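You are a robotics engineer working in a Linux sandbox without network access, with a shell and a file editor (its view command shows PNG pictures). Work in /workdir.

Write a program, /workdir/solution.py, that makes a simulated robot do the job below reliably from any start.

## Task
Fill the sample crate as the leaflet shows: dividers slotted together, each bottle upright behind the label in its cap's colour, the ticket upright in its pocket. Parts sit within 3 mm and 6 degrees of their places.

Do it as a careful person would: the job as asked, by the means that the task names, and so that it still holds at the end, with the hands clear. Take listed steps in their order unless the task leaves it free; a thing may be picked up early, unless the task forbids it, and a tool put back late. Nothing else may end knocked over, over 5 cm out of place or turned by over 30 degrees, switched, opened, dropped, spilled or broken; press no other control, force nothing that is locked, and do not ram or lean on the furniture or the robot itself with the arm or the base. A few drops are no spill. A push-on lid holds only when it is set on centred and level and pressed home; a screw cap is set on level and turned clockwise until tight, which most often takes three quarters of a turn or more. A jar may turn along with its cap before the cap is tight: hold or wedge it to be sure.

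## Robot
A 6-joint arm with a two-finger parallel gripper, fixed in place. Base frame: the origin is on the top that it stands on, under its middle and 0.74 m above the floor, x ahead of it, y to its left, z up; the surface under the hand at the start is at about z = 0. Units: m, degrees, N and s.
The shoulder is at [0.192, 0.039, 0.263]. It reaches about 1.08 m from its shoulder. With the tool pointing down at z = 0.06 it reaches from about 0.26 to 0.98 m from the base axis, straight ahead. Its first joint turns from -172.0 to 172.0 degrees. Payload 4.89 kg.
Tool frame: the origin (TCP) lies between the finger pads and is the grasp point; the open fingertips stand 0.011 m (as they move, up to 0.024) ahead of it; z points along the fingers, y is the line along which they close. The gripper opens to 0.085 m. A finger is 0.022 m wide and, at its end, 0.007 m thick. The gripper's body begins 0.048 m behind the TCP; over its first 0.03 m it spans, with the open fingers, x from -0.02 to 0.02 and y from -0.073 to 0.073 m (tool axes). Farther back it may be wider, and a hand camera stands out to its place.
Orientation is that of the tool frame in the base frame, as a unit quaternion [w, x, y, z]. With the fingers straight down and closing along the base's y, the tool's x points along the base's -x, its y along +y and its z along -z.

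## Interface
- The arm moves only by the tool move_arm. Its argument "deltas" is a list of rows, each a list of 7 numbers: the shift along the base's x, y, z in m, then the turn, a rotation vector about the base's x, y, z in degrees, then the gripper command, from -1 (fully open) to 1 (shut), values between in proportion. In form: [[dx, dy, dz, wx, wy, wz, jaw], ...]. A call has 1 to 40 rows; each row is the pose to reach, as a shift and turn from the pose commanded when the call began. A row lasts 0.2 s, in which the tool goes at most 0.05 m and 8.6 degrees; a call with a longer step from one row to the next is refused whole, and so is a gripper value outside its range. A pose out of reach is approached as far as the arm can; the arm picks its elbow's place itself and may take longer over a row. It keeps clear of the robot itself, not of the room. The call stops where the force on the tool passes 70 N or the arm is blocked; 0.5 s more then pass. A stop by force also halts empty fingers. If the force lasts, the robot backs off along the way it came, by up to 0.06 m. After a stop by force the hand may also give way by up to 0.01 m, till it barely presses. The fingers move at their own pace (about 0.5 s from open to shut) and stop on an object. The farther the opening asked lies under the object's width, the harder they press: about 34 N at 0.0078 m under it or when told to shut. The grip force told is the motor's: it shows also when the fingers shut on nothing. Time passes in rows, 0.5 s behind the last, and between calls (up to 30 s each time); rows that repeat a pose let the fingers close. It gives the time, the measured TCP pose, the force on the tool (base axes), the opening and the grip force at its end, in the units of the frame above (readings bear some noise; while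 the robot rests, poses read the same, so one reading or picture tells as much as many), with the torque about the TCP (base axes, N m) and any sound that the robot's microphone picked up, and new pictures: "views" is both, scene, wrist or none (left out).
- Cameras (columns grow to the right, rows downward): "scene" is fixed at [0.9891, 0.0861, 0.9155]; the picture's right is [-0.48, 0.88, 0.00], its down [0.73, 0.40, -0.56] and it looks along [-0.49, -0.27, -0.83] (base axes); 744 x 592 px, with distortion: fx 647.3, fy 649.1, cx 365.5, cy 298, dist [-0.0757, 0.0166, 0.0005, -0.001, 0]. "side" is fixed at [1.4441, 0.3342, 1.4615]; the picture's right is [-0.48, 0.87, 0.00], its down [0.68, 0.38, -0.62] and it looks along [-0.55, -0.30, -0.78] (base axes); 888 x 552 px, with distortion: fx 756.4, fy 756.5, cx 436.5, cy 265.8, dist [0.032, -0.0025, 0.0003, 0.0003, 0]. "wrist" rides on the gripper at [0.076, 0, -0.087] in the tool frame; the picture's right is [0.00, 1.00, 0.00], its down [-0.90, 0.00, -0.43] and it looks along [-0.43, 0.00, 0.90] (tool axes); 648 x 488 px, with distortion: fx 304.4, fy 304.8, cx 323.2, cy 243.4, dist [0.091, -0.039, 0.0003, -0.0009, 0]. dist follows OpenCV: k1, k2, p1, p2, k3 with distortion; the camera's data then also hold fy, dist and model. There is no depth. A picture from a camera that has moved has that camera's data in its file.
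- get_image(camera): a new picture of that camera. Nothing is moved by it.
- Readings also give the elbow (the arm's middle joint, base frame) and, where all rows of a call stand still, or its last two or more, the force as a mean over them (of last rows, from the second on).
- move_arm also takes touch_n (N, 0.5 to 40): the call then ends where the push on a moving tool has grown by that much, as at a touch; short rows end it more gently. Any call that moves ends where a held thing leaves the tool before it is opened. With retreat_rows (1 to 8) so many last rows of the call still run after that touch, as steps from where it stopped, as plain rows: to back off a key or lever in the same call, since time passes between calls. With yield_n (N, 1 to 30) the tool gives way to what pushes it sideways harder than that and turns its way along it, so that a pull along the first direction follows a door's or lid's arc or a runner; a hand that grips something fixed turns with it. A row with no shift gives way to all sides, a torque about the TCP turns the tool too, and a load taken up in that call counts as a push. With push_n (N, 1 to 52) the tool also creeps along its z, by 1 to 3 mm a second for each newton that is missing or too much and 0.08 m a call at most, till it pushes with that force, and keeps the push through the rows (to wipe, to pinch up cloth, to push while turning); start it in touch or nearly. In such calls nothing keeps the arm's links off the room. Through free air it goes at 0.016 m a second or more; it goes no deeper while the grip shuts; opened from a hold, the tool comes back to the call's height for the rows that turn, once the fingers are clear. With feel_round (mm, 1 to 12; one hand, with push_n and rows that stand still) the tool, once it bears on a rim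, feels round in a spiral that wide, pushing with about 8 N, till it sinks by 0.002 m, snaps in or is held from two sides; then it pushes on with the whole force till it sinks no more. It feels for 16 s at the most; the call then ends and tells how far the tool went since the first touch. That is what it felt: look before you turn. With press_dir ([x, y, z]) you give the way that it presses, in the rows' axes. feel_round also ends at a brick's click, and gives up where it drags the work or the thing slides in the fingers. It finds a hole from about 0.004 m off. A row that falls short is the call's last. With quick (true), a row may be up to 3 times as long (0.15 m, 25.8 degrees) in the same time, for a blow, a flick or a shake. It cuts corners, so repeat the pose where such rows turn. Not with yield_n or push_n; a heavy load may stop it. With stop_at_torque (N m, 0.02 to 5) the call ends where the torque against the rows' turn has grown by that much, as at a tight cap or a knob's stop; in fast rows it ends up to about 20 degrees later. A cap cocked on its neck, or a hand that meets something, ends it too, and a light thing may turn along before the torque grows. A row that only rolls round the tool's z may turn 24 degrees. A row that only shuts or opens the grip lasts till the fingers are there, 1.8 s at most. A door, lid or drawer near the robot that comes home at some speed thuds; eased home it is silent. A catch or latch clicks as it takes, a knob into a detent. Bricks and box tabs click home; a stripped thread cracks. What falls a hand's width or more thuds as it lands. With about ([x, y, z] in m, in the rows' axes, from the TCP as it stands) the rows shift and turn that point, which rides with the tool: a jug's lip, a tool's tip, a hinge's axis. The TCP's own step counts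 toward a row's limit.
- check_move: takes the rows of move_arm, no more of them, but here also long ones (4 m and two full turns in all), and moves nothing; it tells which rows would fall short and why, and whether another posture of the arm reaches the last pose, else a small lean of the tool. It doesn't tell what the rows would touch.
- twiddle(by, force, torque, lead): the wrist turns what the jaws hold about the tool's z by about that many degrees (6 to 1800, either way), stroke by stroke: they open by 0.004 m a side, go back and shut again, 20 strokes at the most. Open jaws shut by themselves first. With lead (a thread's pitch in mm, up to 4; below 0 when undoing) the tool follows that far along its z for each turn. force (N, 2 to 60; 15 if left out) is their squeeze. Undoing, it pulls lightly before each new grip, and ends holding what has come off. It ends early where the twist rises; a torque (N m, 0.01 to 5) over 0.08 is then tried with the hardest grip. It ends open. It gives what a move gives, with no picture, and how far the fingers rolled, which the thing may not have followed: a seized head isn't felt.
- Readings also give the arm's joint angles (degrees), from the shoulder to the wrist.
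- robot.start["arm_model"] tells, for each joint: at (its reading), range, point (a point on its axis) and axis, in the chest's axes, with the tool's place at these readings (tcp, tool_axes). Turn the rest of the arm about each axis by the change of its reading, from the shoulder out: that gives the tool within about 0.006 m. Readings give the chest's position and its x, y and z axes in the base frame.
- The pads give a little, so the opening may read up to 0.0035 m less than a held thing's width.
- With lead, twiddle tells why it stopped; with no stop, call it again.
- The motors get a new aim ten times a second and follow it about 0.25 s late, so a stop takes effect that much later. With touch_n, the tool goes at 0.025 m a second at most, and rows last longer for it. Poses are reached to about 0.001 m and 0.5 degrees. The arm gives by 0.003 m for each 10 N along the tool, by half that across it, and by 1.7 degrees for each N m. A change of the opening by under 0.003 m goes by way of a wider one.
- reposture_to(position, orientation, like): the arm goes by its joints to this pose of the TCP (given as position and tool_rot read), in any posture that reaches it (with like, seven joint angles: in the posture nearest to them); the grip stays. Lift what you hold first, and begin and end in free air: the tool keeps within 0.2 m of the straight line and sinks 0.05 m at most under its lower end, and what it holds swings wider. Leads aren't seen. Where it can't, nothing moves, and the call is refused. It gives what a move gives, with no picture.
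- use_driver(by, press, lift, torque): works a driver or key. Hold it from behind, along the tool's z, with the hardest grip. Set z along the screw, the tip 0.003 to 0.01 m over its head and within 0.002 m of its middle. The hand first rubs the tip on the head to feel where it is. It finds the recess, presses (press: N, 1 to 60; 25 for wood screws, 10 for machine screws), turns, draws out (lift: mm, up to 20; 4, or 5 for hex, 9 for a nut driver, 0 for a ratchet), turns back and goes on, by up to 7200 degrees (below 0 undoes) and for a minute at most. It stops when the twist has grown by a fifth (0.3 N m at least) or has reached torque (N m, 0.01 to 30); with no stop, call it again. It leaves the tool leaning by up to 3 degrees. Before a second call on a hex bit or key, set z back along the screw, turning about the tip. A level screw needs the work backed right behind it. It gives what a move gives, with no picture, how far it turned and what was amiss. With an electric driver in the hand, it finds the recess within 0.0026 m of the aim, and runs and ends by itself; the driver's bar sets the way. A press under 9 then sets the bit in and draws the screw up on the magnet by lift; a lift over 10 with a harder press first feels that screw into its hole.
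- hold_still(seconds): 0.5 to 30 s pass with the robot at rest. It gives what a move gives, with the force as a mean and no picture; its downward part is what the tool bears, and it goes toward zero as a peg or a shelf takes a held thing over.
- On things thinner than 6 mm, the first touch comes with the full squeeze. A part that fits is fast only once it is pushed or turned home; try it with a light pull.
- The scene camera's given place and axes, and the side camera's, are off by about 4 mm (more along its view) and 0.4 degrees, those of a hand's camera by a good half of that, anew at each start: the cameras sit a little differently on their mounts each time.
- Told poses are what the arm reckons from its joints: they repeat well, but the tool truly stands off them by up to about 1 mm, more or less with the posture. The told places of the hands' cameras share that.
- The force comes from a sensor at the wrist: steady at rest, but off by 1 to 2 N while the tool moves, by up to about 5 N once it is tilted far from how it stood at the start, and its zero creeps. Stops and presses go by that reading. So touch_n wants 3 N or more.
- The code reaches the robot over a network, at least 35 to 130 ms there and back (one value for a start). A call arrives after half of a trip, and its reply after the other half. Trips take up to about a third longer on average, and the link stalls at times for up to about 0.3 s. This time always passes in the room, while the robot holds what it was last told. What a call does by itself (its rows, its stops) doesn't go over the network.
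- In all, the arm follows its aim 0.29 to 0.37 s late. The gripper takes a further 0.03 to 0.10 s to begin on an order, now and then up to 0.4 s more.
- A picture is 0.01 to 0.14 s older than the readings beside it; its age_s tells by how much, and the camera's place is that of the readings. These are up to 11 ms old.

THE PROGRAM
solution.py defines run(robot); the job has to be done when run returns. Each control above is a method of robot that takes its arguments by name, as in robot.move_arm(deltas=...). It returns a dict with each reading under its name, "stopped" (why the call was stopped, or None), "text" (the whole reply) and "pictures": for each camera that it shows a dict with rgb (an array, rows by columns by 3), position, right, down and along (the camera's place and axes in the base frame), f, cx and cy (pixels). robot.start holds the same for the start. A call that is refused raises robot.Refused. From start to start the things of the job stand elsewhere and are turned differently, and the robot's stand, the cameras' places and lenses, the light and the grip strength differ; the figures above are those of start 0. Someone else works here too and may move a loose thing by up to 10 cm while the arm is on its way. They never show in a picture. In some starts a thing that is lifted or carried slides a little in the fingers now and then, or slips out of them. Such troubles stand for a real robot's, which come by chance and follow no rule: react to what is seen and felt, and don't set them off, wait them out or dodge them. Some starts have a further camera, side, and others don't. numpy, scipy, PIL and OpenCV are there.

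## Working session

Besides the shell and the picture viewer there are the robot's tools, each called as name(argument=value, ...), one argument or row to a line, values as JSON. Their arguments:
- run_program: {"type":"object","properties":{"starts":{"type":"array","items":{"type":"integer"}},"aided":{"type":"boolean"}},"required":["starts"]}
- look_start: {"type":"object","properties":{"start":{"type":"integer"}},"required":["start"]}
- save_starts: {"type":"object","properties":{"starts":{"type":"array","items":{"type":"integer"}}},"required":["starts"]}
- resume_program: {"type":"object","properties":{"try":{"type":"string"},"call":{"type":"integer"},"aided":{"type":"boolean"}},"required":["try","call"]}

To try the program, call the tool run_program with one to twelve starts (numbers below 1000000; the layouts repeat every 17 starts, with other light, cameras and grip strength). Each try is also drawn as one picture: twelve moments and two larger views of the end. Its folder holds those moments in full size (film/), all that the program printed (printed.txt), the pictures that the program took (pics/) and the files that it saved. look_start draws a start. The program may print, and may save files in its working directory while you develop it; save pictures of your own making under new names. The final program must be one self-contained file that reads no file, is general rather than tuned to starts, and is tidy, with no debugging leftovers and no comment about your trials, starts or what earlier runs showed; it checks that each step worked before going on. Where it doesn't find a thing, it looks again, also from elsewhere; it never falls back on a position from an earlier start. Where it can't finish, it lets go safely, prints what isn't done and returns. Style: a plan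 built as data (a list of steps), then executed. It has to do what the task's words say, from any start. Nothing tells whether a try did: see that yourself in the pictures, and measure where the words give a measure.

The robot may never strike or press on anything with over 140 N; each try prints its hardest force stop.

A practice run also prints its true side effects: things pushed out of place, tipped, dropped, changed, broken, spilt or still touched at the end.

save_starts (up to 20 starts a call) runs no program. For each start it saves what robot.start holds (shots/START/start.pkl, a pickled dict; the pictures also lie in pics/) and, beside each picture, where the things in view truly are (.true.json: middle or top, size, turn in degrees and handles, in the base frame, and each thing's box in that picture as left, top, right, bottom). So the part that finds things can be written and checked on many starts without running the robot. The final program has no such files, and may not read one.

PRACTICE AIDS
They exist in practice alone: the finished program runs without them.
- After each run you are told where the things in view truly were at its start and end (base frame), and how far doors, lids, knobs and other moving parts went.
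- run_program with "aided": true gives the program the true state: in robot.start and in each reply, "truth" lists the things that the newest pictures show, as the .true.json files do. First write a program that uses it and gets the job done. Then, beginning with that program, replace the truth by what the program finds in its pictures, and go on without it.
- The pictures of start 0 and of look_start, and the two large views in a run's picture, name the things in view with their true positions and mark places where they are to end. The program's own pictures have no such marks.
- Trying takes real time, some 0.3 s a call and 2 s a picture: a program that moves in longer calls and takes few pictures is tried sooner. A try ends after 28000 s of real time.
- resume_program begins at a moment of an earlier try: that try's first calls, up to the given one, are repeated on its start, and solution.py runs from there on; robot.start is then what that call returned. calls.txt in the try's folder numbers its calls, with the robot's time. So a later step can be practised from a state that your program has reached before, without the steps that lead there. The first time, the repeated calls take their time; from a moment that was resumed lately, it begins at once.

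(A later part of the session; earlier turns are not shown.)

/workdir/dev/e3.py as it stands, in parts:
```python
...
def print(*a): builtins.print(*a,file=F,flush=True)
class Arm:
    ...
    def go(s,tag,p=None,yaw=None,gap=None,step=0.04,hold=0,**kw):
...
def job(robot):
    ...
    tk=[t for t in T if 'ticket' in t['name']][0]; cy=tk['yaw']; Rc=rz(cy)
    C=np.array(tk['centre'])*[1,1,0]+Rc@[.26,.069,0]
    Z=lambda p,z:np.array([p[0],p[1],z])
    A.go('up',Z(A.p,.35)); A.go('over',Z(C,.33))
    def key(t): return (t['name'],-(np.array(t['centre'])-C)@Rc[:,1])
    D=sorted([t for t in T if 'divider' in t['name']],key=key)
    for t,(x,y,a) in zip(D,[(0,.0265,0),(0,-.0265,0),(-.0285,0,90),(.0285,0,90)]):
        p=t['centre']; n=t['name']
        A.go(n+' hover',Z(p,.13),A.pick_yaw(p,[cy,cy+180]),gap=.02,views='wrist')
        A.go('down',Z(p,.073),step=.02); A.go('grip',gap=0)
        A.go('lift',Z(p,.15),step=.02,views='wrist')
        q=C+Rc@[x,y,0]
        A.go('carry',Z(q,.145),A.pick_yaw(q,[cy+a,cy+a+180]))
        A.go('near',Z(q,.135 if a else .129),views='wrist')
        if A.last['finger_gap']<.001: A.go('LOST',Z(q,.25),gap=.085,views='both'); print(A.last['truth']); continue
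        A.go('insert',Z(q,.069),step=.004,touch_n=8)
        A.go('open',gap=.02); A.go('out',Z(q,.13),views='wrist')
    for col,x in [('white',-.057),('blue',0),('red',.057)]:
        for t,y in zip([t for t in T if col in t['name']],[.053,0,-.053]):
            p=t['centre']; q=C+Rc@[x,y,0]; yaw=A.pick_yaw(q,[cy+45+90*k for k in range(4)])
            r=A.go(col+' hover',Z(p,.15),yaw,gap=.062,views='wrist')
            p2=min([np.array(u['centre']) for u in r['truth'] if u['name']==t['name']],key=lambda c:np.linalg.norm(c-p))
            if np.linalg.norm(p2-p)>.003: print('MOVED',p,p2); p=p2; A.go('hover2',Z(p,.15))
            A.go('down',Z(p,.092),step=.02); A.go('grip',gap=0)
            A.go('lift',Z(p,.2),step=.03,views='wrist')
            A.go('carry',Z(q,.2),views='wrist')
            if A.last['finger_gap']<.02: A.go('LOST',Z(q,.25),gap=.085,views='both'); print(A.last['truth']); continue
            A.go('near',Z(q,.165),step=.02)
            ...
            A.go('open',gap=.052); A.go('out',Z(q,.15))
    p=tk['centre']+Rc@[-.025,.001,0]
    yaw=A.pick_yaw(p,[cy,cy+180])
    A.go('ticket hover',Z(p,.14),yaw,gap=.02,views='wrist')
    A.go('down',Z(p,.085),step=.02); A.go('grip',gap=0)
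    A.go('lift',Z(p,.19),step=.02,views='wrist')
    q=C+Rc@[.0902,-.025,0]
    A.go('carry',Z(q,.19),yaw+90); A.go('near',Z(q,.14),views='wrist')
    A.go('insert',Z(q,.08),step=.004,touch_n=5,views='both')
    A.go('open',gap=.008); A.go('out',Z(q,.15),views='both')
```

run_program(
  starts=[1,3,5,8,12,14],
  aided=true,
)

```text
start 1: the program ran to its end; ended at 205 s after 119 calls; force stops 1, the hardest at 70 N; side effects: lot ticket is still touched; picture: runs/005_start1/film.png
truly, at the start (base frame, m): long divider middle [0.325, -0.29, 0.036], turned -90.0 degrees; short divider middle [0.245, -0.29, 0.036], turned -90.0 degrees; long divider middle [0.365, -0.29, 0.036], turned -90.0 degrees; short divider middle [0.285, -0.29, 0.037], turned -90.0 degrees; lot ticket middle [0.206, -0.29, 0.04], turned -90.0 degrees; white-capped bottle middle [0.274, -0.825, 0.044], turned 70.0 degrees; white-capped bottle middle [0.167, -0.739, 0.044], turned -73.0 degrees; white-capped bottle middle [0.406, -0.924, 0.044], turned -142.0 degrees; blue-capped bottle middle [0.076, -0.797, 0.044], turned -6.0 degrees; blue-capped bottle middle [0.353, -0.726, 0.044], turned 148.0 degrees; blue-capped bottle middle [0.154, -0.845, 0.044], turned -57.0 degrees; red-capped bottle middle [0.25, -0.721, 0.044], turned 43.0 degrees; red-capped bottle middle [0.351, -0.815, 0.044], turned -167.0 degrees; red-capped bottle middle [0.26, -0.915, 0.044], turned 125.0 degrees
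truly, at the end (base frame, m): long divider middle [0.248, -0.551, 0.036], turned -90.0 degrees; short divider middle [0.275, -0.579, 0.036], turned 0.0 degrees; long divider middle [0.301, -0.551, 0.036], turned -90.0 degrees; short divider middle [0.274, -0.522, 0.036], turned 0.0 degrees; lot ticket middle [0.275, -0.641, 0.091], turned 0.0 degrees; white-capped bottle middle [0.326, -0.494, 0.049], turned 71.0 degrees; white-capped bottle middle [0.273, -0.493, 0.049], turned -71.0 degrees; white-capped bottle middle [0.406, -0.924, 0.044], turned -142.0 degrees; blue-capped bottle middle [0.076, -0.797, 0.044], turned -6.0 degrees; blue-capped bottle middle [0.353, -0.726, 0.044], turned 148.0 degrees; blue-capped bottle middle [0.223, -0.549, 0.049], turned -56.0 degrees; red-capped bottle middle [0.329, -0.607, 0.049], turned 43.0 degrees; red-capped bottle middle [0.276, -0.607, 0.049], turned -167.0 degrees; red-capped bottle middle [0.276, -0.896, 0.044], turned 130.0 degrees; sample crate middle [0.275, -0.554, 0.028], turned -90.0 degrees; leaflet middle [0.505, -0.64, 0.133], turned -88.0 degrees

start 3: the program ran to its end; ended at 193 s after 110 calls; force stops 0; side effects: none; picture: runs/005_start3/film.png
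truly, at the start (base frame, m): long divider middle [0.802, 0.414, 0.036], turned -135.0 degrees; short divider middle [0.746, 0.47, 0.036], turned -135.0 degrees; long divider middle [0.831, 0.386, 0.036], turned -135.0 degrees; short divider middle [0.774, 0.442, 0.037], turned -135.0 degrees; lot ticket middle [0.719, 0.498, 0.04], turned -135.0 degrees; white-capped bottle middle [0.388, 0.071, 0.044], turned 25.0 degrees; white-capped bottle middle [0.352, 0.314, 0.044], turned -145.0 degrees; white-capped bottle middle [0.421, -0.086, 0.044], turned -38.0 degrees; blue-capped bottle middle [0.261, 0.161, 0.044], turned -49.0 degrees; blue-capped bottle middle [0.502, 0.062, 0.044], turned 79.0 degrees; blue-capped bottle middle [0.4, 0.21, 0.044], turned -57.0 degrees; red-capped bottle middle [0.463, 0.168, 0.044], turned -17.0 degrees; red-capped bottle middle [0.528, -0.035, 0.044], turned 177.0 degrees; red-capped bottle middle [0.326, 0.006, 0.044], turned 48.0 degrees
truly, at the end (base frame, m): long divider middle [0.565, 0.284, 0.036], turned -135.0 degrees; short divider middle [0.563, 0.245, 0.036], turned 135.0 degrees; long divider middle [0.603, 0.247, 0.036], turned -135.0 degrees; short divider middle [0.604, 0.286, 0.036], turned 135.0 degrees; lot ticket middle [0.719, 0.498, 0.04], turned -135.0 degrees; white-capped bottle middle [0.662, 0.269, 0.049], turned 25.0 degrees; white-capped bottle middle [0.624, 0.305, 0.049], turned -145.0 degrees; white-capped bottle middle [0.588, 0.344, 0.049], turned -39.0 degrees; blue-capped bottle middle [0.261, 0.161, 0.044], turned -49.0 degrees; blue-capped bottle middle [0.502, 0.062, 0.044], turned 79.0 degrees; blue-capped bottle middle [0.4, 0.21, 0.044], turned -57.0 degrees; red-capped bottle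 middle [0.463, 0.168, 0.044], turned -17.0 degrees; red-capped bottle middle [0.442, -0.001, 0.044], turned -179.0 degrees; red-capped bottle middle [0.326, 0.006, 0.044], turned 48.0 degrees; sample crate middle [0.581, 0.263, 0.028], turned -135.0 degrees; leaflet middle [0.833, 0.161, 0.133], turned -136.0 degrees

start 5: the program ran to its end; ended at 248 s after 128 calls; force stops 0; side effects: none; picture: runs/005_start5/film.png
truly, at the start (base frame, m): long divider middle [0.86, -0.275, 0.036], turned -180.0 degrees; short divider middle [0.86, -0.195, 0.036], turned -180.0 degrees; long divider middle [0.86, -0.315, 0.036], turned -180.0 degrees; short divider middle [0.86, -0.235, 0.037], turned 180.0 degrees; lot ticket middle [0.86, -0.156, 0.04], turned -180.0 degrees; white-capped bottle middle [0.325, -0.224, 0.044], turned -20.0 degrees; white-capped bottle middle [0.51, -0.013, 0.044], turned 145.0 degrees; white-capped bottle middle [0.225, -0.389, 0.044], turned 120.0 degrees; blue-capped bottle middle [0.322, -0.034, 0.044], turned -81.0 degrees; blue-capped bottle middle [0.434, -0.301, 0.044], turned 62.0 degrees; blue-capped bottle middle [0.411, -0.096, 0.044], turned -129.0 degrees; red-capped bottle middle [0.412, -0.181, 0.044], turned -67.0 degrees; red-capped bottle middle [0.271, -0.311, 0.044], turned 80.0 degrees; red-capped bottle middle [0.308, -0.118, 0.044], turned 34.0 degrees; leaflet middle [0.516, -0.48, 0.133], turned 174.0 degrees
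truly, at the end (base frame, m): long divider middle [0.6, -0.198, 0.036], turned -180.0 degrees; short divider middle [0.571, -0.226, 0.036], turned 90.0 degrees; long divider middle [0.6, -0.251, 0.036], turned -180.0 degrees; short divider middle [0.629, -0.225, 0.036], turned 90.0 degrees; lot ticket middle [0.509, -0.225, 0.053], turned -90.0 degrees; white-capped bottle middle [0.657, -0.278, 0.049], turned -18.0 degrees; white-capped bottle middle [0.657, -0.224, 0.049], turned 145.0 degrees; white-capped bottle middle [0.657, -0.173, 0.049], turned 120.0 degrees; blue-capped bottle middle [0.6, -0.277, 0.049], turned -81.0 degrees; blue-capped bottle middle [0.6, -0.224, 0.049], turned 62.0 degrees; blue-capped bottle middle [0.6, -0.173, 0.049], turned -128.0 degrees; red-capped bottle middle [0.543, -0.277, 0.049], turned -67.0 degrees; red-capped bottle middle [0.543, -0.225, 0.049], turned 79.0 degrees; red-capped bottle middle [0.543, -0.172, 0.049], turned 34.0 degrees; sample crate middle [0.597, -0.225, 0.028], turned -180.0 degrees; leaflet middle [0.516, -0.48, 0.133], turned 174.0 degrees

start 8: the program ran to its end; ended at 225 s after 128 calls; force stops 0; side effects: none; picture: runs/005_start8/film.png
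truly, at the start (base frame, m): long divider middle [0.435, 0.025, 0.036], turned -45.0 degrees; short divider middle [0.378, -0.032, 0.036], turned -45.0 degrees; long divider middle [0.463, 0.053, 0.036], turned -45.0 degrees; short divider middle [0.406, -0.004, 0.037], turned -45.0 degrees; lot ticket middle [0.351, -0.059, 0.04], turned -45.0 degrees; white-capped bottle middle [0.777, -0.39, 0.044], turned 115.0 degrees; white-capped bottle middle [0.575, -0.406, 0.044], turned -31.0 degrees; white-capped bottle middle [0.87, -0.264, 0.044], turned -64.0 degrees; blue-capped bottle middle [0.727, -0.571, 0.044], turned 22.0 degrees; blue-capped bottle middle [0.766, -0.249, 0.044], turned -154.0 degrees; blue-capped bottle middle [0.735, -0.47, 0.044], turned -40.0 degrees; red-capped bottle middle [0.651, -0.357, 0.044], turned 63.0 degrees; red-capped bottle middle [0.837, -0.337, 0.044], turned -125.0 degrees; red-capped bottle middle [0.84, -0.442, 0.044], turned 172.0 degrees; leaflet middle [0.715, 0.026, 0.133], turned -48.0 degrees; sample crate middle [0.586, -0.197, 0.028], turned -45.0 degrees
truly, at the end (base frame, m): long divider middle [0.565, -0.213, 0.036], turned -45.0 degrees; short divider middle [0.604, -0.215, 0.036], turned 45.0 degrees; long divider middle [0.603, -0.176, 0.036], turned -45.0 degrees; short divider middle [0.563, -0.175, 0.036], turned 45.0 degrees; lot ticket middle [0.649, -0.258, 0.053], turned 45.0 degrees; white-capped bottle middle [0.581, -0.117, 0.049], turned 115.0 degrees; white-capped bottle middle [0.544, -0.153, 0.049], turned -31.0 degrees; white-capped bottle middle [0.506, -0.191, 0.049], turned -64.0 degrees; blue-capped bottle middle [0.621, -0.156, 0.049], turned 22.0 degrees; blue-capped bottle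 middle [0.584, -0.194, 0.049], turned -154.0 degrees; blue-capped bottle middle [0.547, -0.231, 0.049], turned -41.0 degrees; red-capped bottle middle [0.661, -0.196, 0.049], turned 63.0 degrees; red-capped bottle middle [0.625, -0.234, 0.049], turned -125.0 degrees; red-capped bottle middle [0.587, -0.271, 0.049], turned 172.0 degrees; sample crate middle [0.586, -0.197, 0.028], turned -45.0 degrees; leaflet middle [0.715, 0.026, 0.133], turned -48.0 degrees

start 12: the program ran to its end; ended at 229 s after 123 calls; force stops 0; side effects: none; picture: runs/005_start12/film.png
truly, at the start (base frame, m): long divider middle [0.325, -0.29, 0.036], turned -90.0 degrees; short divider middle [0.245, -0.29, 0.036], turned -90.0 degrees; long divider middle [0.365, -0.29, 0.036], turned -90.0 degrees; short divider middle [0.285, -0.29, 0.037], turned -90.0 degrees; lot ticket middle [0.206, -0.29, 0.04], turned -90.0 degrees; white-capped bottle middle [0.274, -0.825, 0.044], turned 70.0 degrees; white-capped bottle middle [0.129, -0.704, 0.044], turned -69.0 degrees; white-capped bottle middle [0.439, -0.857, 0.044], turned -138.0 degrees; blue-capped bottle middle [0.166, -0.941, 0.044], turned -32.0 degrees; blue-capped bottle middle [0.436, -0.725, 0.044], turned 173.0 degrees; blue-capped bottle middle [0.103, -0.83, 0.044], turned -45.0 degrees; red-capped bottle middle [0.213, -0.7, 0.044], turned 4.0 degrees; red-capped bottle middle [0.295, -0.744, 0.044], turned 176.0 degrees; red-capped bottle middle [0.31, -0.913, 0.044], turned 85.0 degrees; leaflet middle [0.529, -0.44, 0.133], turned -94.0 degrees; sample crate middle [0.275, -0.553, 0.028], turned -90.0 degrees
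truly, at the end (base frame, m): long divider middle [0.249, -0.551, 0.036], turned -90.0 degrees; short divider middle [0.275, -0.579, 0.036], turned 0.0 degrees; long divider middle [0.302, -0.551, 0.036], turned -90.0 degrees; short divider middle [0.275, -0.522, 0.036], turned 0.0 degrees; lot ticket middle [0.274, -0.641, 0.053], turned 0.0 degrees; white-capped bottle middle [0.328, -0.493, 0.049], turned 70.0 degrees; white-capped bottle middle [0.277, -0.49, 0.049], turned -74.0 degrees; white-capped bottle middle [0.67, -0.909, 0.023], turned 169.0 degrees; blue-capped bottle middle [0.17, -0.947, 0.044], turned -35.0 degrees; blue-capped bottle middle [0.456, -0.725, 0.044], turned -172.0 degrees; blue-capped bottle middle [0.222, -0.551, 0.049], turned -45.0 degrees; red-capped bottle middle [0.328, -0.607, 0.049], turned 4.0 degrees; red-capped bottle middle [0.275, -0.608, 0.049], turned 179.0 degrees; red-capped bottle middle [0.326, -0.898, 0.044], turned 94.0 degrees; sample crate middle [0.275, -0.554, 0.028], turned -90.0 degrees; leaflet middle [0.53, -0.44, 0.133], turned -94.0 degrees

start 14: the program ran to its end; ended at 193 s after 110 calls; force stops 0; side effects: none; picture: runs/005_start14/film.png
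truly, at the start (base frame, m): long divider middle [0.86, -0.325, 0.036], turned 180.0 degrees; short divider middle [0.86, -0.245, 0.036], turned 180.0 degrees; long divider middle [0.86, -0.365, 0.036], turned 180.0 degrees; short divider middle [0.86, -0.285, 0.037], turned 180.0 degrees; lot ticket middle [0.86, -0.206, 0.04], turned 180.0 degrees; white-capped bottle middle [0.325, -0.274, 0.044], turned -20.0 degrees; white-capped bottle middle [0.445, -0.093, 0.044], turned 180.0 degrees; white-capped bottle middle [0.243, -0.408, 0.044], turned 166.0 degrees; blue-capped bottle middle [0.239, -0.185, 0.044], turned -135.0 degrees; blue-capped bottle middle [0.422, -0.39, 0.044], turned 46.0 degrees; blue-capped bottle middle [0.379, -0.193, 0.044], turned -123.0 degrees; red-capped bottle middle [0.417, -0.29, 0.044], turned -64.0 degrees; red-capped bottle middle [0.339, -0.395, 0.044], turned 94.0 degrees; red-capped bottle middle [0.214, -0.295, 0.044], turned -5.0 degrees
truly, at the end (base frame, m): long divider middle [0.6, -0.249, 0.036], turned -180.0 degrees; short divider middle [0.572, -0.276, 0.036], turned 90.0 degrees; long divider middle [0.6, -0.302, 0.036], turned -180.0 degrees; short divider middle [0.629, -0.276, 0.036], turned 90.0 degrees; lot ticket middle [0.86, -0.206, 0.04], turned 180.0 degrees; white-capped bottle middle [0.657, -0.328, 0.049], turned -20.0 degrees; white-capped bottle middle [0.658, -0.275, 0.049], turned 180.0 degrees; white-capped bottle middle [0.657, -0.223, 0.049], turned 165.0 degrees; blue-capped bottle middle [0.239, -0.185, 0.044], turned -135.0 degrees; blue-capped bottle middle [0.422, -0.39, 0.044], turned 46.0 degrees; blue-capped bottle middle [0.379, -0.193, 0.044], turned -123.0 degrees; red-capped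 bottle middle [0.417, -0.29, 0.044], turned -64.0 degrees; red-capped bottle middle [0.264, -0.393, 0.044], turned 89.0 degrees; red-capped bottle middle [0.214, -0.295, 0.044], turned -5.0 degrees; sample crate middle [0.597, -0.275, 0.028], turned -180.0 degrees; leaflet middle [0.678, -0.553, 0.133], turned 178.0 degrees
```

```bash
cd /workdir; for d in runs/00[5-9]* runs/010*; do echo == $d; grep -E "MOVED|LOST|\{" $d/log.txt | cut -c1-220; done
```

```text
== runs/005_start1
103.4 white hover [-19.4  65.6  -1.2] [-0.36  0.03 -0.03] 0.062 0.1 [0.2, 0.2, 0.1] [-0.04, 0.05, 0.01]  {'out of reach, approached as far as the arm can': 'row 11 (row 11: joint 3 at its end (1 is at the shoulder); shor
107.4 lift [-20.7  67.9 -28.6] [-0.72  0.05 -0.03] 0.0 28.4 [0.4, 0.2, -0.4] [-0.03, 0.06, -0.01]  {'out of reach, approached as far as the arm can': 'row 4 (row 4: joint 3 at its end (1 is at the shoulder); short by 0.0
111.8 LOST [-20.7  68.1 -28.5] [-1.   -0.33 -0.03] 0.0853 0.1 [0.1, 0.2, -0.7] [-0.03, 0.02, -0.03]   ('white-capped bottle', [-96.7, 6.2, 174.1], 0)
[{'name': 'long divider', 'centre': [0.25, -0.549, 0.036], 'size': [0.167, 0.003, 0.062], 'yaw': -90.0, 'tilt': 0, 'foot_top_z': [0.005, 0.067]}, {'name': 'short divider', 'centre': [0.276, -0.578, 0.036], 'size': [0.155
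122.1 LOST [-20.6  67.6 -28.2] [-0.85 -0.27 -0.03] 0.0853 0.0 [0.0, 0.1, -0.8] [-0.01, 0.02, -0.01]   ('white-capped bottle', [-19.0, 9.0, 173.0], 0)
[{'name': 'long divider', 'centre': [0.25, -0.549, 0.036], 'size': [0.167, 0.003, 0.062], 'yaw': -90.0, 'tilt': 0, 'foot_top_z': [0.005, 0.067]}, {'name': 'short divider', 'centre': [0.276, -0.578, 0.036], 'size': [0.155
126.3 grip [-15.6  68.2 -12.1] [ 0.19 -1.94  0.08] 0.0368 1.4 [0.4, 0.4, 0.8] [-0.05, 0.07, -0.01] stopped in row 1: the force on the tool passed its limit at 70 N (the  {'stops so far': '1, the hardest at 70 N'} 
128.0 lift [ 0.   1.2 -1.4] [-0.15 -1.55 -0.03] 0.0 29.2 [-0.2, 0.3, -0.6] [-0.06, -0.01, 0.0]  {'stops so far': '1, the hardest at 70 N'} ('blue-capped bottle', [2.4, -3.5, 154.5], 0)
129.7 carry [-0.1  1.4 -2. ] [-0.49 -1.78  0.08] 0.0 29.0 [0.2, 0.0, -0.5] [0.0, 0.04, -0.01]  {'stops so far': '1, the hardest at 70 N'} ('white-capped bottle', [44.8, 35.7, 148.4], 0)
130.8 LOST [ 0.1  1.3 -1.6] [ 0.36 -1.51 -0.03] 0.0853 0.0 [0.3, -0.1, -0.4] [0.01, 0.06, -0.02]  {'stops so far': '1, the hardest at 70 N'} ('white-capped bottle', [43.7, 33.3, 199.6], 0)
[{'name': 'long divider', 'centre': [0.248, -0.55, 0.036], 'size': [0.167, 0.003, 0.062], 'yaw': -90.0, 'tilt': 0, 'foot_top_z': [0.005, 0.067]}, {'name': 'short divider', 'centre': [0.274, -0.579, 0.036], 'size': [0.155
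133.3 blue hover [ 0.3  1.4 -2.1] [ 0.02 -1.75  0.08] 0.0624 0.1 [0.1, 0.4, 0.1] [-0.07, 0.05, 0.0]  {'stops so far': '1, the hardest at 70 N'} ('blue-capped bottle', [1.4, -3.5, 103.8], 0)
134.6 down [-0.1  0.6 -1.6] [-0.08 -1.7   0.08] 0.0624 0.1 [0.4, 0.3, 0.1] [-0.04, 0.07, 0.0]  {'stops so far': '1, the hardest at 70 N'} 
136.2 grip [-0.1  0.5 -1.1] [-0.08 -1.7   0.08] 0.0407 35.7 [0.2, 0.7, 2.3] [-0.06, 0.03, 0.0]  {'stops so far': '1, the hardest at 70 N'} 
137.7 lift [ 0.2  1.  -1.8] [-0.13 -1.81  0.08] 0.0407 35.5 [0.2, 0.1, -0.8] [-0.02, 0.04, -0.02]  {'stops so far': '1, the hardest at 70 N'} ('blue-capped bottle', [0.6, -0.4, 47.2], 0)
140.1 carry [ 0.1  1.4 -1.9] [-0.08 -1.7   0.08] 0.0407 35.9 [0.7, 0.0, -0.5] [-0.02, 0.1, 0.0]  {'stops so far': '1, the hardest at 70 N'} ('blue-capped bottle', [0.8, 0.1, 47.1], 0)
141.2 near [-0.2  0.9 -2.2] [-0.08 -1.7   0.08] 0.0407 36.1 [0.1, 0.4, -0.4] [-0.07, 0.01, 0.0]  {'stops so far': '1, the hardest at 70 N'} 
145.1 insert [0.1 0.5 2.9] [-0.08 -1.7   0.08] 0.0407 35.8 [0.3, 0.2, 0.8] [-0.05, 0.05, 0.0] stopped in row 15: the force on the tool changed by as much as was ask {'stops so far': '1, the hardest at 70 N'} 
146.1 open [ 0.   0.  -0.1] [-0.08 -1.7   0.08] 0.0519 0.0 [0.4, 0.3, 0.2] [-0.04, 0.07, -0.01]  {'stops so far': '1, the hardest at 70 N'} 
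147.2 out [-0.1  0.8  0.1] [-0.23 -1.76  0.08] 0.0519 0.0 [0.2, 0.0, -0.9] [0.02, 0.03, 0.0]  {'stops so far': '1, the hardest at 70 N'} 
148.9 red hover [0.3 0.7 0.2] [ 0.11 -1.53  0.08] 0.062 0.1 [-0.2, 0.7, -0.3] [-0.1, -0.01, 0.0]  {'stops so far': '1, the hardest at 70 N'} ('red-capped bottle', [1.6, -2.9, 106.2], 0)
150.2 down [ 0.1  0.7 -0.7] [ 0.07 -1.64  0.08] 0.062 0.0 [0.5, 0.1, 0.5] [-0.01, 0.08, 0.0]  {'stops so far': '1, the hardest at 70 N'} 
151.8 grip [ 0.2  0.7 -0.2] [-0.04 -1.6   0.08] 0.0407 35.8 [0.4, 0.1, -0.4] [-0.01, 0.06, 0.0]  {'stops so far': '1, the hardest at 70 N'} 
153.3 lift [ 0.2  0.3 -0.4] [-0.04 -1.6   0.08] 0.0407 35.9 [0.1, 0.0, -0.9] [-0.01, 0.02, -0.01]  {'stops so far': '1, the hardest at 70 N'} ('red-capped bottle', [0.2, -0.6, 47.6], 0)
154.8 carry [-0.3  0.6 -0.9] [-0.04 -1.6   0.08] 0.0407 35.5 [0.2, 0.1, -0.3] [-0.02, 0.03, -0.01]  {'stops so far': '1, the hardest at 70 N'} ('red-capped bottle', [-0.4, -0.4, 48.1], 0)
155.9 near [-0.2  0.3  0.1] [-0.04 -1.6   0.08] 0.0407 35.9 [0.2, 0.4, -0.1] [-0.05, 0.04, 0.0]  {'stops so far': '1, the hardest at 70 N'} 
159.7 insert [0.  0.3 4. ] [-0.04 -1.6   0.08] 0.0407 35.7 [-0.1, 0.3, 0.7] [-0.03, -0.02, 0.0] stopped in row 15: the force on the tool changed by as much as was ask {'stops so far': '1, the hardest at 70 N'} 
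160.8 open [ 0.   0.  -0.1] [-0.04 -1.6   0.08] 0.0519 0.1 [0.0, 0.2, 0.1] [-0.02, 0.01, -0.01]  {'stops so far': '1, the hardest at 70 N'} 
161.9 out [ 0.2  0.  -0.3] [-0.04 -1.6   0.08] 0.0519 0.0 [-0.1, 0.0, -0.3] [0.0, -0.01, -0.01]  {'stops so far': '1, the hardest at 70 N'} 
163.8 red hover [-0.2  0.1  0. ] [ 0.11 -1.53  0.08] 0.062 0.1 [0.3, 0.7, -0.5] [-0.12, 0.05, -0.01]  {'stops so far': '1, the hardest at 70 N'} ('red-capped bottle', [1.7, -2.1, 106.0], 0)
165.0 down [-0.3  0.4 -0.4] [-0.04 -1.6   0.08] 0.062 0.0 [0.3, 0.2, 0.2] [-0.02, 0.06, -0.01]  {'stops so far': '1, the hardest at 70 N'} 
166.7 grip [-0.3  0.4  0. ] [-0.04 -1.6   0.08] 0.0407 36.0 [0.5, 0.2, 2.6] [-0.01, 0.08, 0.0]  {'stops so far': '1, the hardest at 70 N'} 
168.2 lift [-0.2  0.  -0.1] [-0.04 -1.6   0.08] 0.0407 35.8 [0.3, 0.1, -0.6] [-0.01, 0.04, 0.0]  {'stops so far': '1, the hardest at 70 N'} ('red-capped bottle', [0.1, -0.1, 47.9], 0)
170.1 carry [-0.5  0.4 -0.7] [-0.04 -1.6   0.08] 0.0407 35.8 [0.3, -0.4, -0.1] [0.06, 0.06, 0.0]  {'stops so far': '1, the hardest at 70 N'} ('red-capped bottle', [0.3, -0.9, 48.3], 0)
171.2 near [-0.3 -0.1 -0.5] [-0.04 -1.6   0.08] 0.0407 35.8 [0.0, 0.2, -0.2] [-0.02, 0.02, 0.0]  {'stops so far': '1, the hardest at 70 N'} 
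175.0 insert [-0.2 -0.6  4.1] [-0.04 -1.6   0.08] 0.0407 36.0 [0.2, -0.1, 0.7] [-0.03, 0.03, -0.01] stopped in row 15: the force on the tool changed by as much as was ask {'stops so far': '1, the hardest at 70 N'} 
176.1 open [ 0.4  1.  -0.1] [-0.04 -1.6   0.08] 0.0519 0.0 [0.1, 0.0, -0.1] [0.01, 0.05, 0.0]  {'stops so far': '1, the hardest at 70 N'} 
177.1 out [ 0.3  1.  -0.4] [-0.04 -1.6   0.08] 0.0519 0.0 [0.3, 0.3, -0.6] [-0.04, 0.06, -0.01]  {'stops so far': '1, the hardest at 70 N'} 
179.5 red hover [ 0.6 18.8  0. ] [-0.04 -1.6   0.08] 0.062 0.0 [0.4, 0.7, -0.5] [-0.08, 0.07, -0.01]  {'out of reach, approached as far as the arm can': 'row 8 (row 8: joint 3 at its end (1 is at the shoulder); short by 
180.8 down [-0.4 15.8  6.7] [-1.04 -1.31 -0.03] 0.0652 4.4 [-1.4, -3.5, 5.4] [0.19, -0.03, 0.0]  {'stops so far': '1, the hardest at 70 N'} 
182.2 grip [ 1.  17.8  4.3] [-0.34 -1.72  0.55] 0.0304 20.9 [0.5, 0.3, 0.5] [-0.02, 0.05, 0.0] stopped in row 1: the held thing left the tool; the commanded pose is  {'stops so far': '1, the hardest at 70 N'} 
183.3 lift [  1.1  14.  -70. ] [-0.49 -1.78  0.44] 0.0304 21.0 [0.5, 0.2, -0.6] [-0.01, 0.08, -0.02]  {'out of reach, approached as far as the arm can': 'row 2 (row 2: joint 3 at its end (1 is at the shoulder); short by 
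185.8 carry [  0.7  14.1 -69.5] [-0.6  -1.74  0.44] 0.0304 20.4 [0.6, -0.4, -0.5] [0.07, 0.08, 0.0]  {'stops so far': '1, the hardest at 70 N'} ('blue-capped bottle', [32.9, 30.4, 81.0], 0)
186.9 near [  0.5  13.5 -69.8] [-0.6  -1.74  0.44] 0.0304 21.0 [0.2, 0.3, 0.4] [-0.03, 0.05, 0.0]  {'stops so far': '1, the hardest at 70 N'} 
188.1 insert [ 1.1 13.7 -1.5] [-0.6  -1.74  0.44] 0.0304 20.6 [-0.1, 0.0, 0.7] [0.02, 0.04, 0.0] stopped in row 3: the force on the tool changed by as much as was aske {'stops so far': '1, the hardest at 70 N'} 
189.2 open [ 0.   0.  -0.1] [-0.6  -1.74  0.44] 0.0519 0.4 [0.1, -0.2, -0.5] [0.02, 0.03, 0.0]  {'stops so far': '1, the hardest at 70 N'} 
190.3 out [-1.1  0.4 -0.7] [-0.6  -1.74  0.44] 0.0519 0.1 [0.2, 0.3, -0.7] [-0.03, 0.03, 0.0]  {'stops so far': '1, the hardest at 70 N'} 
192.9 ticket hover [-0.6 -0.  -0.6] [-1.86 -0.73  0.49] 0.02 0.2 [0.2, -0.1, -0.4] [0.01, 0.03, -0.02]  {'stops so far': '1, the hardest at 70 N'} ('lot ticket', [-21.7, -1.9, 100.1], 3)
194.2 down [-0.2 -0.1 -0.5] [-1.7  -0.57  0.49] 0.0196 0.1 [0.0, 0.2, 0.0] [-0.03, 0.0, -0.01]  {'stops so far': '1, the hardest at 70 N'} 
195.2 grip [-1.1 -0.1 -0.3] [-1.7  -0.24  0.32] 0.0015 28.8 [-2.3, -0.3, 0.3] [0.04, 0.27, -0.12]  {'stops so far': '1, the hardest at 70 N'} 
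197.1 lift [-0.7  0.3 -0.1] [-1.7  -0.57  0.49] 0.0015 29.0 [0.2, 0.1, -0.8] [-0.02, 0.03, -0.01]  {'stops so far': '1, the hardest at 70 N'} ('lot ticket', [-23.0, 0.1, 45.6], 1)
200.1 carry [-0.6 -0.3 -0.6] [ 0.8  -1.72  0.34] 0.0015 29.2 [-0.1, 0.6, -0.6] [-0.07, 0.01, -0.02]  {'stops so far': '1, the hardest at 70 N'} 
201.2 near [-0.3 -0.4 -0.5] [ 1.03 -1.72  0.34] 0.0015 29.1 [0.2, 0.3, 0.0] [-0.04, 0.05, 0.0]  {'stops so far': '1, the hardest at 70 N'} ('lot ticket', [-24.0, 0.6, 45.3], 1)
202.4 insert [-0.5 -0.3 56. ] [ 1.03 -1.72  0.34] 0.0015 29.6 [-0.1, 0.5, 1.1] [-0.05, 0.01, 0.02] stopped in row 3: the force on the tool changed by as much as was aske {'stops so far': '1, the hardest at 70 N'} ('lot t
203.9 open [ 0.   0.  -0.1] [ 1.03 -1.72  0.34] 0.008 0.1 [0.3, 0.5, 0.1] [-0.07, 0.04, 0.02]  {'stops so far': '1, the hardest at 70 N'} 
204.8 out [-0.3  0.2 -0.3] [ 1.03 -1.72  0.34] 0.008 0.2 [0.3, 0.3, -0.6] [-0.03, 0.04, -0.01]  {'stops so far': '1, the hardest at 70 N'} ('lot ticket', [-23.5, -2.2, 59.4], 3)
== runs/005_start12
104.3 white hover [-8.3 17.8 -0.4] [-0.09 -0.21 -0.18] 0.062 0.1 [1.2, -0.9, 0.0] [0.13, 0.17, 0.01]  {'out of reach, approached as far as the arm can': 'row 10 (row 10: joint 3 at its end (1 is at the shoulder); short b
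109.1 lift [ -9.2  19.7 -27.7] [-0.45 -0.19 -0.18] 0.034 39.4 [1.0, -0.4, -0.5] [0.07, 0.15, 0.0]  {'out of reach, approached as far as the arm can': 'row 4 (row 4: joint 3 at its end (1 is at the shoulder); short by 0.0
110.2 carry [ 202.3 -335.4  -26.9] [-0.19 -0.17 -0.18] 0.0 32.6 [1.2, 0.3, 0.7] [-0.02, 0.17, 0.01] stopped in row 2: the held thing left the tool; the commanded pose is  {'heard': 'thud'} ('blue-capped bottle', [65.7, 8
113.0 LOST [ 0.4 -0.5 -1.4] [-0.18 -0.42 -0.18] 0.0851 0.1 [1.1, -0.7, 0.6] [0.12, 0.15, 0.0]   ('white-capped bottle', [-34.5, 36.3, 200.0], 0)
[{'name': 'long divider', 'centre': [0.248, -0.551, 0.036], 'size': [0.167, 0.003, 0.062], 'yaw': -90.0, 'tilt': 0, 'foot_top_z': [0.005, 0.067]}, {'name': 'short divider', 'centre': [0.275, -0.579, 0.036], 'size': [0.15
116.2 blue hover [ 3.5 29.6  4.1] [-0.41 -0.08 -0.18] 0.0624 0.0 [0.8, -0.4, 1.1] [0.07, 0.11, 0.01]  {'out of reach, approached as far as the arm can': 'row 12 (row 12: joint 3 at its end (1 is at the shoulder); short b
120.5 lift [  3.4  31.9 -23.1] [-0.75 -0.31 -0.03] 0.0 32.4 [1.4, -0.3, 0.0] [0.05, 0.21, 0.0]  {'out of reach, approached as far as the arm can': 'row 4 (row 4: joint 3 at its end (1 is at the shoulder); short by 0.028 
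124.9 LOST [  3.6  32.1 -23.7] [-0.9  -0.37 -0.03] 0.0851 0.0 [0.8, -0.2, -0.4] [0.03, 0.11, 0.0]   ('white-capped bottle', [23.6, 16.9, 176.8], 0)
[{'name': 'long divider', 'centre': [0.248, -0.551, 0.036], 'size': [0.167, 0.003, 0.062], 'yaw': -90.0, 'tilt': 0, 'foot_top_z': [0.005, 0.067]}, {'name': 'short divider', 'centre': [0.275, -0.579, 0.036], 'size': [0.15
MOVED [0.295, -0.744, 0.044] [ 0.207 -0.766  0.044]
197.2 red hover [-3.3 25.3 -0.7] [-1.   -0.33 -0.03] 0.062 0.0 [0.8, -0.6, 0.2] [0.09, 0.11, 0.01]  {'out of reach, approached as far as the arm can': 'row 8 (row 8: joint 3 at its end (1 is at the shoulder); short by 0.
== runs/005_start14
122.8 down [-0.5  0.2 24.1] [ 0.09  0.21 -0.03] 0.0621 0.0 [-0.2, 0.3, -0.5] [-0.05, -0.01, 0.03]  {'out of reach, approached as far as the arm can': "row 2 (row 2: the arm would meet the robot's body; short by 0.005 m a
129.4 LOST [-0.6  0.4 24.2] [-0.06  0.15 -0.18] 0.0852 0.1 [-0.4, 0.3, -0.7] [-0.04, -0.05, 0.01]   ('white-capped bottle', [-41.1, 41.2, 225.0], 0)
[{'name': 'long divider', 'centre': [0.6, -0.249, 0.036], 'size': [0.167, 0.003, 0.062], 'yaw': -180.0, 'tilt': 0, 'foot_top_z': [0.005, 0.067]}, {'name': 'short divider', 'centre': [0.572, -0.276, 0.036], 'size': [0.155
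138.6 LOST [-0.7  0.6 23.8] [-0.11  0.04 -0.03] 0.0852 0.0 [-0.2, 0.5, -1.0] [-0.09, -0.01, 0.0]   ('white-capped bottle', [-41.7, 41.5, 224.8], 0)
[{'name': 'long divider', 'centre': [0.6, -0.249, 0.036], 'size': [0.167, 0.003, 0.062], 'yaw': -180.0, 'tilt': 0, 'foot_top_z': [0.005, 0.067]}, {'name': 'short divider', 'centre': [0.572, -0.276, 0.036], 'size': [0.155
147.8 LOST [-0.8  0.7 24.1] [-0.15 -0.06 -0.03] 0.0852 0.1 [-0.1, 0.6, -0.9] [-0.09, -0.01, -0.01]   ('white-capped bottle', [-41.5, 39.9, 225.2], 0)
[{'name': 'long divider', 'centre': [0.6, -0.249, 0.036], 'size': [0.167, 0.003, 0.062], 'yaw': -180.0, 'tilt': 0, 'foot_top_z': [0.005, 0.067]}, {'name': 'short divider', 'centre': [0.572, -0.276, 0.036], 'size': [0.155
156.6 LOST [-0.4  0.7 24.3] [-0.26 -0.02 -0.03] 0.0852 0.0 [-0.5, 0.6, -0.8] [-0.08, -0.07, 0.02]   ('short divider', [16.3, 57.8, 238.1], 0)
[{'name': 'long divider', 'centre': [0.6, -0.249, 0.036], 'size': [0.167, 0.003, 0.062], 'yaw': -180.0, 'tilt': 0, 'foot_top_z': [0.005, 0.067]}, {'name': 'short divider', 'centre': [0.572, -0.276, 0.036], 'size': [0.155
165.8 LOST [-0.6  0.6 23.8] [-0.15 -0.06 -0.03] 0.0852 0.0 [-0.6, 0.2, -1.2] [-0.04, -0.07, 0.01]   ('short divider', [-21.4, 20.1, 237.8], 0)
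[{'name': 'long divider', 'centre': [0.6, -0.249, 0.036], 'size': [0.167, 0.003, 0.062], 'yaw': -180.0, 'tilt': 0, 'foot_top_z': [0.005, 0.067]}, {'name': 'short divider', 'centre': [0.572, -0.276, 0.036], 'size': [0.155
176.2 LOST [-0.7  0.6 23.7] [-0.3  -0.12 -0.03] 0.0852 0.1 [-0.2, 0.2, -0.7] [-0.03, -0.01, 0.0]   ('short divider', [-58.4, -17.1, 238.0], 0)
[{'name': 'long divider', 'centre': [0.6, -0.249, 0.036], 'size': [0.167, 0.003, 0.062], 'yaw': -180.0, 'tilt': 0, 'foot_top_z': [0.005, 0.067]}, {'name': 'short divider', 'centre': [0.572, -0.276, 0.036], 'size': [0.155
== runs/005_start3
123.2 down [ 0.   0.3 23.8] [ 0.11 -0.11  0.  ] 0.0625 0.0 [0.6, -0.3, 0.3] [0.02, 0.07, 0.01]  {'out of reach, approached as far as the arm can': "row 2 (row 2: the arm would meet the robot's body; short by 0.005 m and 
130.3 LOST [-0.8 -0.2 24.2] [ 0.23 -0.34  0.  ] 0.0851 0.0 [0.6, 0.0, -0.1] [-0.01, 0.09, 0.0]   ('white-capped bottle', [-40.0, 40.4, 225.6], 0)
[{'name': 'long divider', 'centre': [0.565, 0.284, 0.036], 'size': [0.167, 0.003, 0.062], 'yaw': -135.0, 'tilt': 0, 'foot_top_z': [0.005, 0.067]}, {'name': 'short divider', 'centre': [0.563, 0.245, 0.036], 'size': [0.155
139.3 LOST [-0.2 -0.5 24. ] [ 0.23 -0.11  0.  ] 0.0851 0.1 [0.8, 0.5, 0.0] [-0.09, 0.12, -0.01]   ('white-capped bottle', [-39.8, 39.2, 225.2], 0)
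[{'name': 'long divider', 'centre': [0.565, 0.284, 0.036], 'size': [0.167, 0.003, 0.062], 'yaw': -135.0, 'tilt': 0, 'foot_top_z': [0.005, 0.067]}, {'name': 'short divider', 'centre': [0.563, 0.245, 0.036], 'size': [0.155
148.3 LOST [-0.7  0.1 24.3] [ 0.11 -0.23  0.  ] 0.0851 0.1 [0.1, -0.4, -0.1] [0.05, 0.02, 0.0]   ('white-capped bottle', [-41.3, 40.6, 225.5], 0)
[{'name': 'long divider', 'centre': [0.565, 0.284, 0.036], 'size': [0.167, 0.003, 0.062], 'yaw': -135.0, 'tilt': 0, 'foot_top_z': [0.005, 0.067]}, {'name': 'short divider', 'centre': [0.563, 0.245, 0.036], 'size': [0.155
156.5 LOST [-1.   0.  23.5] [ 0.11 -0.23  0.  ] 0.0851 0.1 [0.4, -0.4, -0.1] [0.05, 0.07, -0.02]   ('short divider', [18.1, 56.9, 237.5], 0)
[{'name': 'long divider', 'centre': [0.565, 0.284, 0.036], 'size': [0.167, 0.003, 0.062], 'yaw': -135.0, 'tilt': 0, 'foot_top_z': [0.005, 0.067]}, {'name': 'short divider', 'centre': [0.563, 0.245, 0.036], 'size': [0.155
166.0 LOST [-0.7 -0.2 24.1] [0.34 0.11 0.  ] 0.0851 0.1 [0.4, 0.0, 0.1] [-0.01, 0.07, 0.0]   ('short divider', [-20.6, 18.7, 238.2], 0)
[{'name': 'long divider', 'centre': [0.565, 0.284, 0.036], 'size': [0.167, 0.003, 0.062], 'yaw': -135.0, 'tilt': 0, 'foot_top_z': [0.005, 0.067]}, {'name': 'short divider', 'centre': [0.563, 0.245, 0.036], 'size': [0.155
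176.1 LOST [-0.4 -0.  24.3] [ 0.23 -0.11  0.  ] 0.0851 0.1 [0.6, 0.1, -0.3] [-0.02, 0.09, 0.0]   ('short divider', [-56.7, -18.5, 238.3], 0)
[{'name': 'long divider', 'centre': [0.565, 0.284, 0.036], 'size': [0.167, 0.003, 0.062], 'yaw': -135.0, 'tilt': 0, 'foot_top_z': [0.005, 0.067]}, {'name': 'short divider', 'centre': [0.563, 0.245, 0.036], 'size': [0.155
== runs/005_start5
132.8 down [-0.2  0.  12.5] [-0.11  0.04 -0.03] 0.0621 0.1 [-0.2, -0.2, 0.7] [0.04, -0.03, -0.01]  {'out of reach, approached as far as the arm can': "row 3 (row 3: the arm would meet the robot's body; short by 0.012 m a
== runs/005_start8
== runs/010*grep: runs/010*/log.txt: No such file or directory
```

```bash
cd /workdir; cat > dev/slides.py <<'E'
import sys,re,ast
for d in sys.argv[1:]:
    out=[]
    for l in open(d+'/log.txt'):
        m=re.search(r"\(('.*)\)\s*$",l); w=l.split()
        if 'MOVED' in l or 'left the tool' in l or 'heard' in l: out.append(l[:230].strip())
        if m and w[1] in('lift','carry','near'):
            n,p,t=ast.literal_eval(m.group(1)); gap=float(l.split(']')[2].split()[0])
            e=[0,0,37] if 'div' in n else [0,0,48] if 'bot' in n else [25*(1 if p[0]>0 else -1),0,45]
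            if gap>.001 and (max(abs(a-b) for a,b in zip(p,e))>2.4 or t>0): out.append(f'{w[0]} {w[1]} {n} {p} {t} gap {gap}')
    print(d); [print('   ',o) for o in out]
E
python3 dev/slides.py runs/005_start{3,5,8,12,14}
python3 - <<'E'
s=open('dev/e3.py').read()
s=s.replace("            p=t['centre']; q=C","            if not .34<np.hypot(t['centre'][0]-.06,t['centre'][1])<.86: continue\n            p=t['centre']; q=C")
s=s.replace("gap=.02,views='wrist'","gap=.02").replace("A.go('out',Z(q,.13),views='wrist')","A.go('out',Z(q,.13))").replace("touch_n=5,views='both')","""touch_n=5)
    z=A.p[2]+.003; q0=A.p.copy()
    for ax,a in [(0,0),(0,.004),(0,-.004),(0,0),(1,.004),(1,-.004),(1,0)]:
        r=A.go('probe',Z(q0+a*Rc[:,ax],z),step=.001,hold=3); print('PROBE',np.round((r['position']-C)@Rc*1000,1),np.round(np.array(r['mean force'])@Rc,1))
    for rows in ([[0,0,.1,0,0,0,1]],[[0,0,.1,0,0,0,1],[1,0,.1,0,0,0,1]],[[0,0,.1,0,0,0,1],[0,0,.1,0,0,170,1],[0,0,.1,0,0,340,1]]):
        print('CHECK',robot.check_move(deltas=rows))""").replace("print(A.last['truth']); ","")
open('solution.py','w').write(s)
E
```

```text
runs/005_start3
runs/005_start5
    80.9 lift white-capped bottle [0.5, 0.6, 48.6] 1 gap 0.0403
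    136.2 lift blue-capped bottle [-0.0, 0.0, 60.9] 0 gap 0.0409
    139.9 carry blue-capped bottle [0.3, -0.2, 60.9] 0 gap 0.0409
runs/005_start8
runs/005_start12
    109.1 lift white-capped bottle [-21.5, -0.1, 47.5] 0 gap 0.034
    110.2 carry [ 202.3 -335.4  -26.9] [-0.19 -0.17 -0.18] 0.0 32.6 [1.2, 0.3, 0.7] [-0.02, 0.17, 0.01] stopped in row 2: the held thing left the tool; the commanded pose is  {'heard': 'thud'} ('blue-capped bottle', [65.7, 81.2, 128.8
    136.4 lift blue-capped bottle [-33.2, -9.5, 133.4] 0 gap 0.036
    138.3 carry white-capped bottle [23.0, 15.5, 127.3] 0 gap 0.036
    MOVED [0.295, -0.744, 0.044] [ 0.207 -0.766  0.044]
    202.0 lift [ -2.9  24.6 -87.9] [-0.64 -0.35 -0.03] 0.0284 26.1 [0.8, -1.9, -2.7] [0.22, 0.11, 0.03] stopped in row 3: the held thing left the tool; the commanded pose is   ('red-capped bottle', [-19.3, 6.8, 68.3], 0)
    202.0 lift red-capped bottle [-19.3, 6.8, 68.3] 0 gap 0.0284
    204.4 carry red-capped bottle [-34.4, 38.2, 154.0] 0 gap 0.0284
    218.8 lift lot ticket [-24.0, -0.1, 47.9] 1 gap 0.0017
    223.0 near lot ticket [-23.3, -0.8, 47.3] 1 gap 0.0017
runs/005_start14
```

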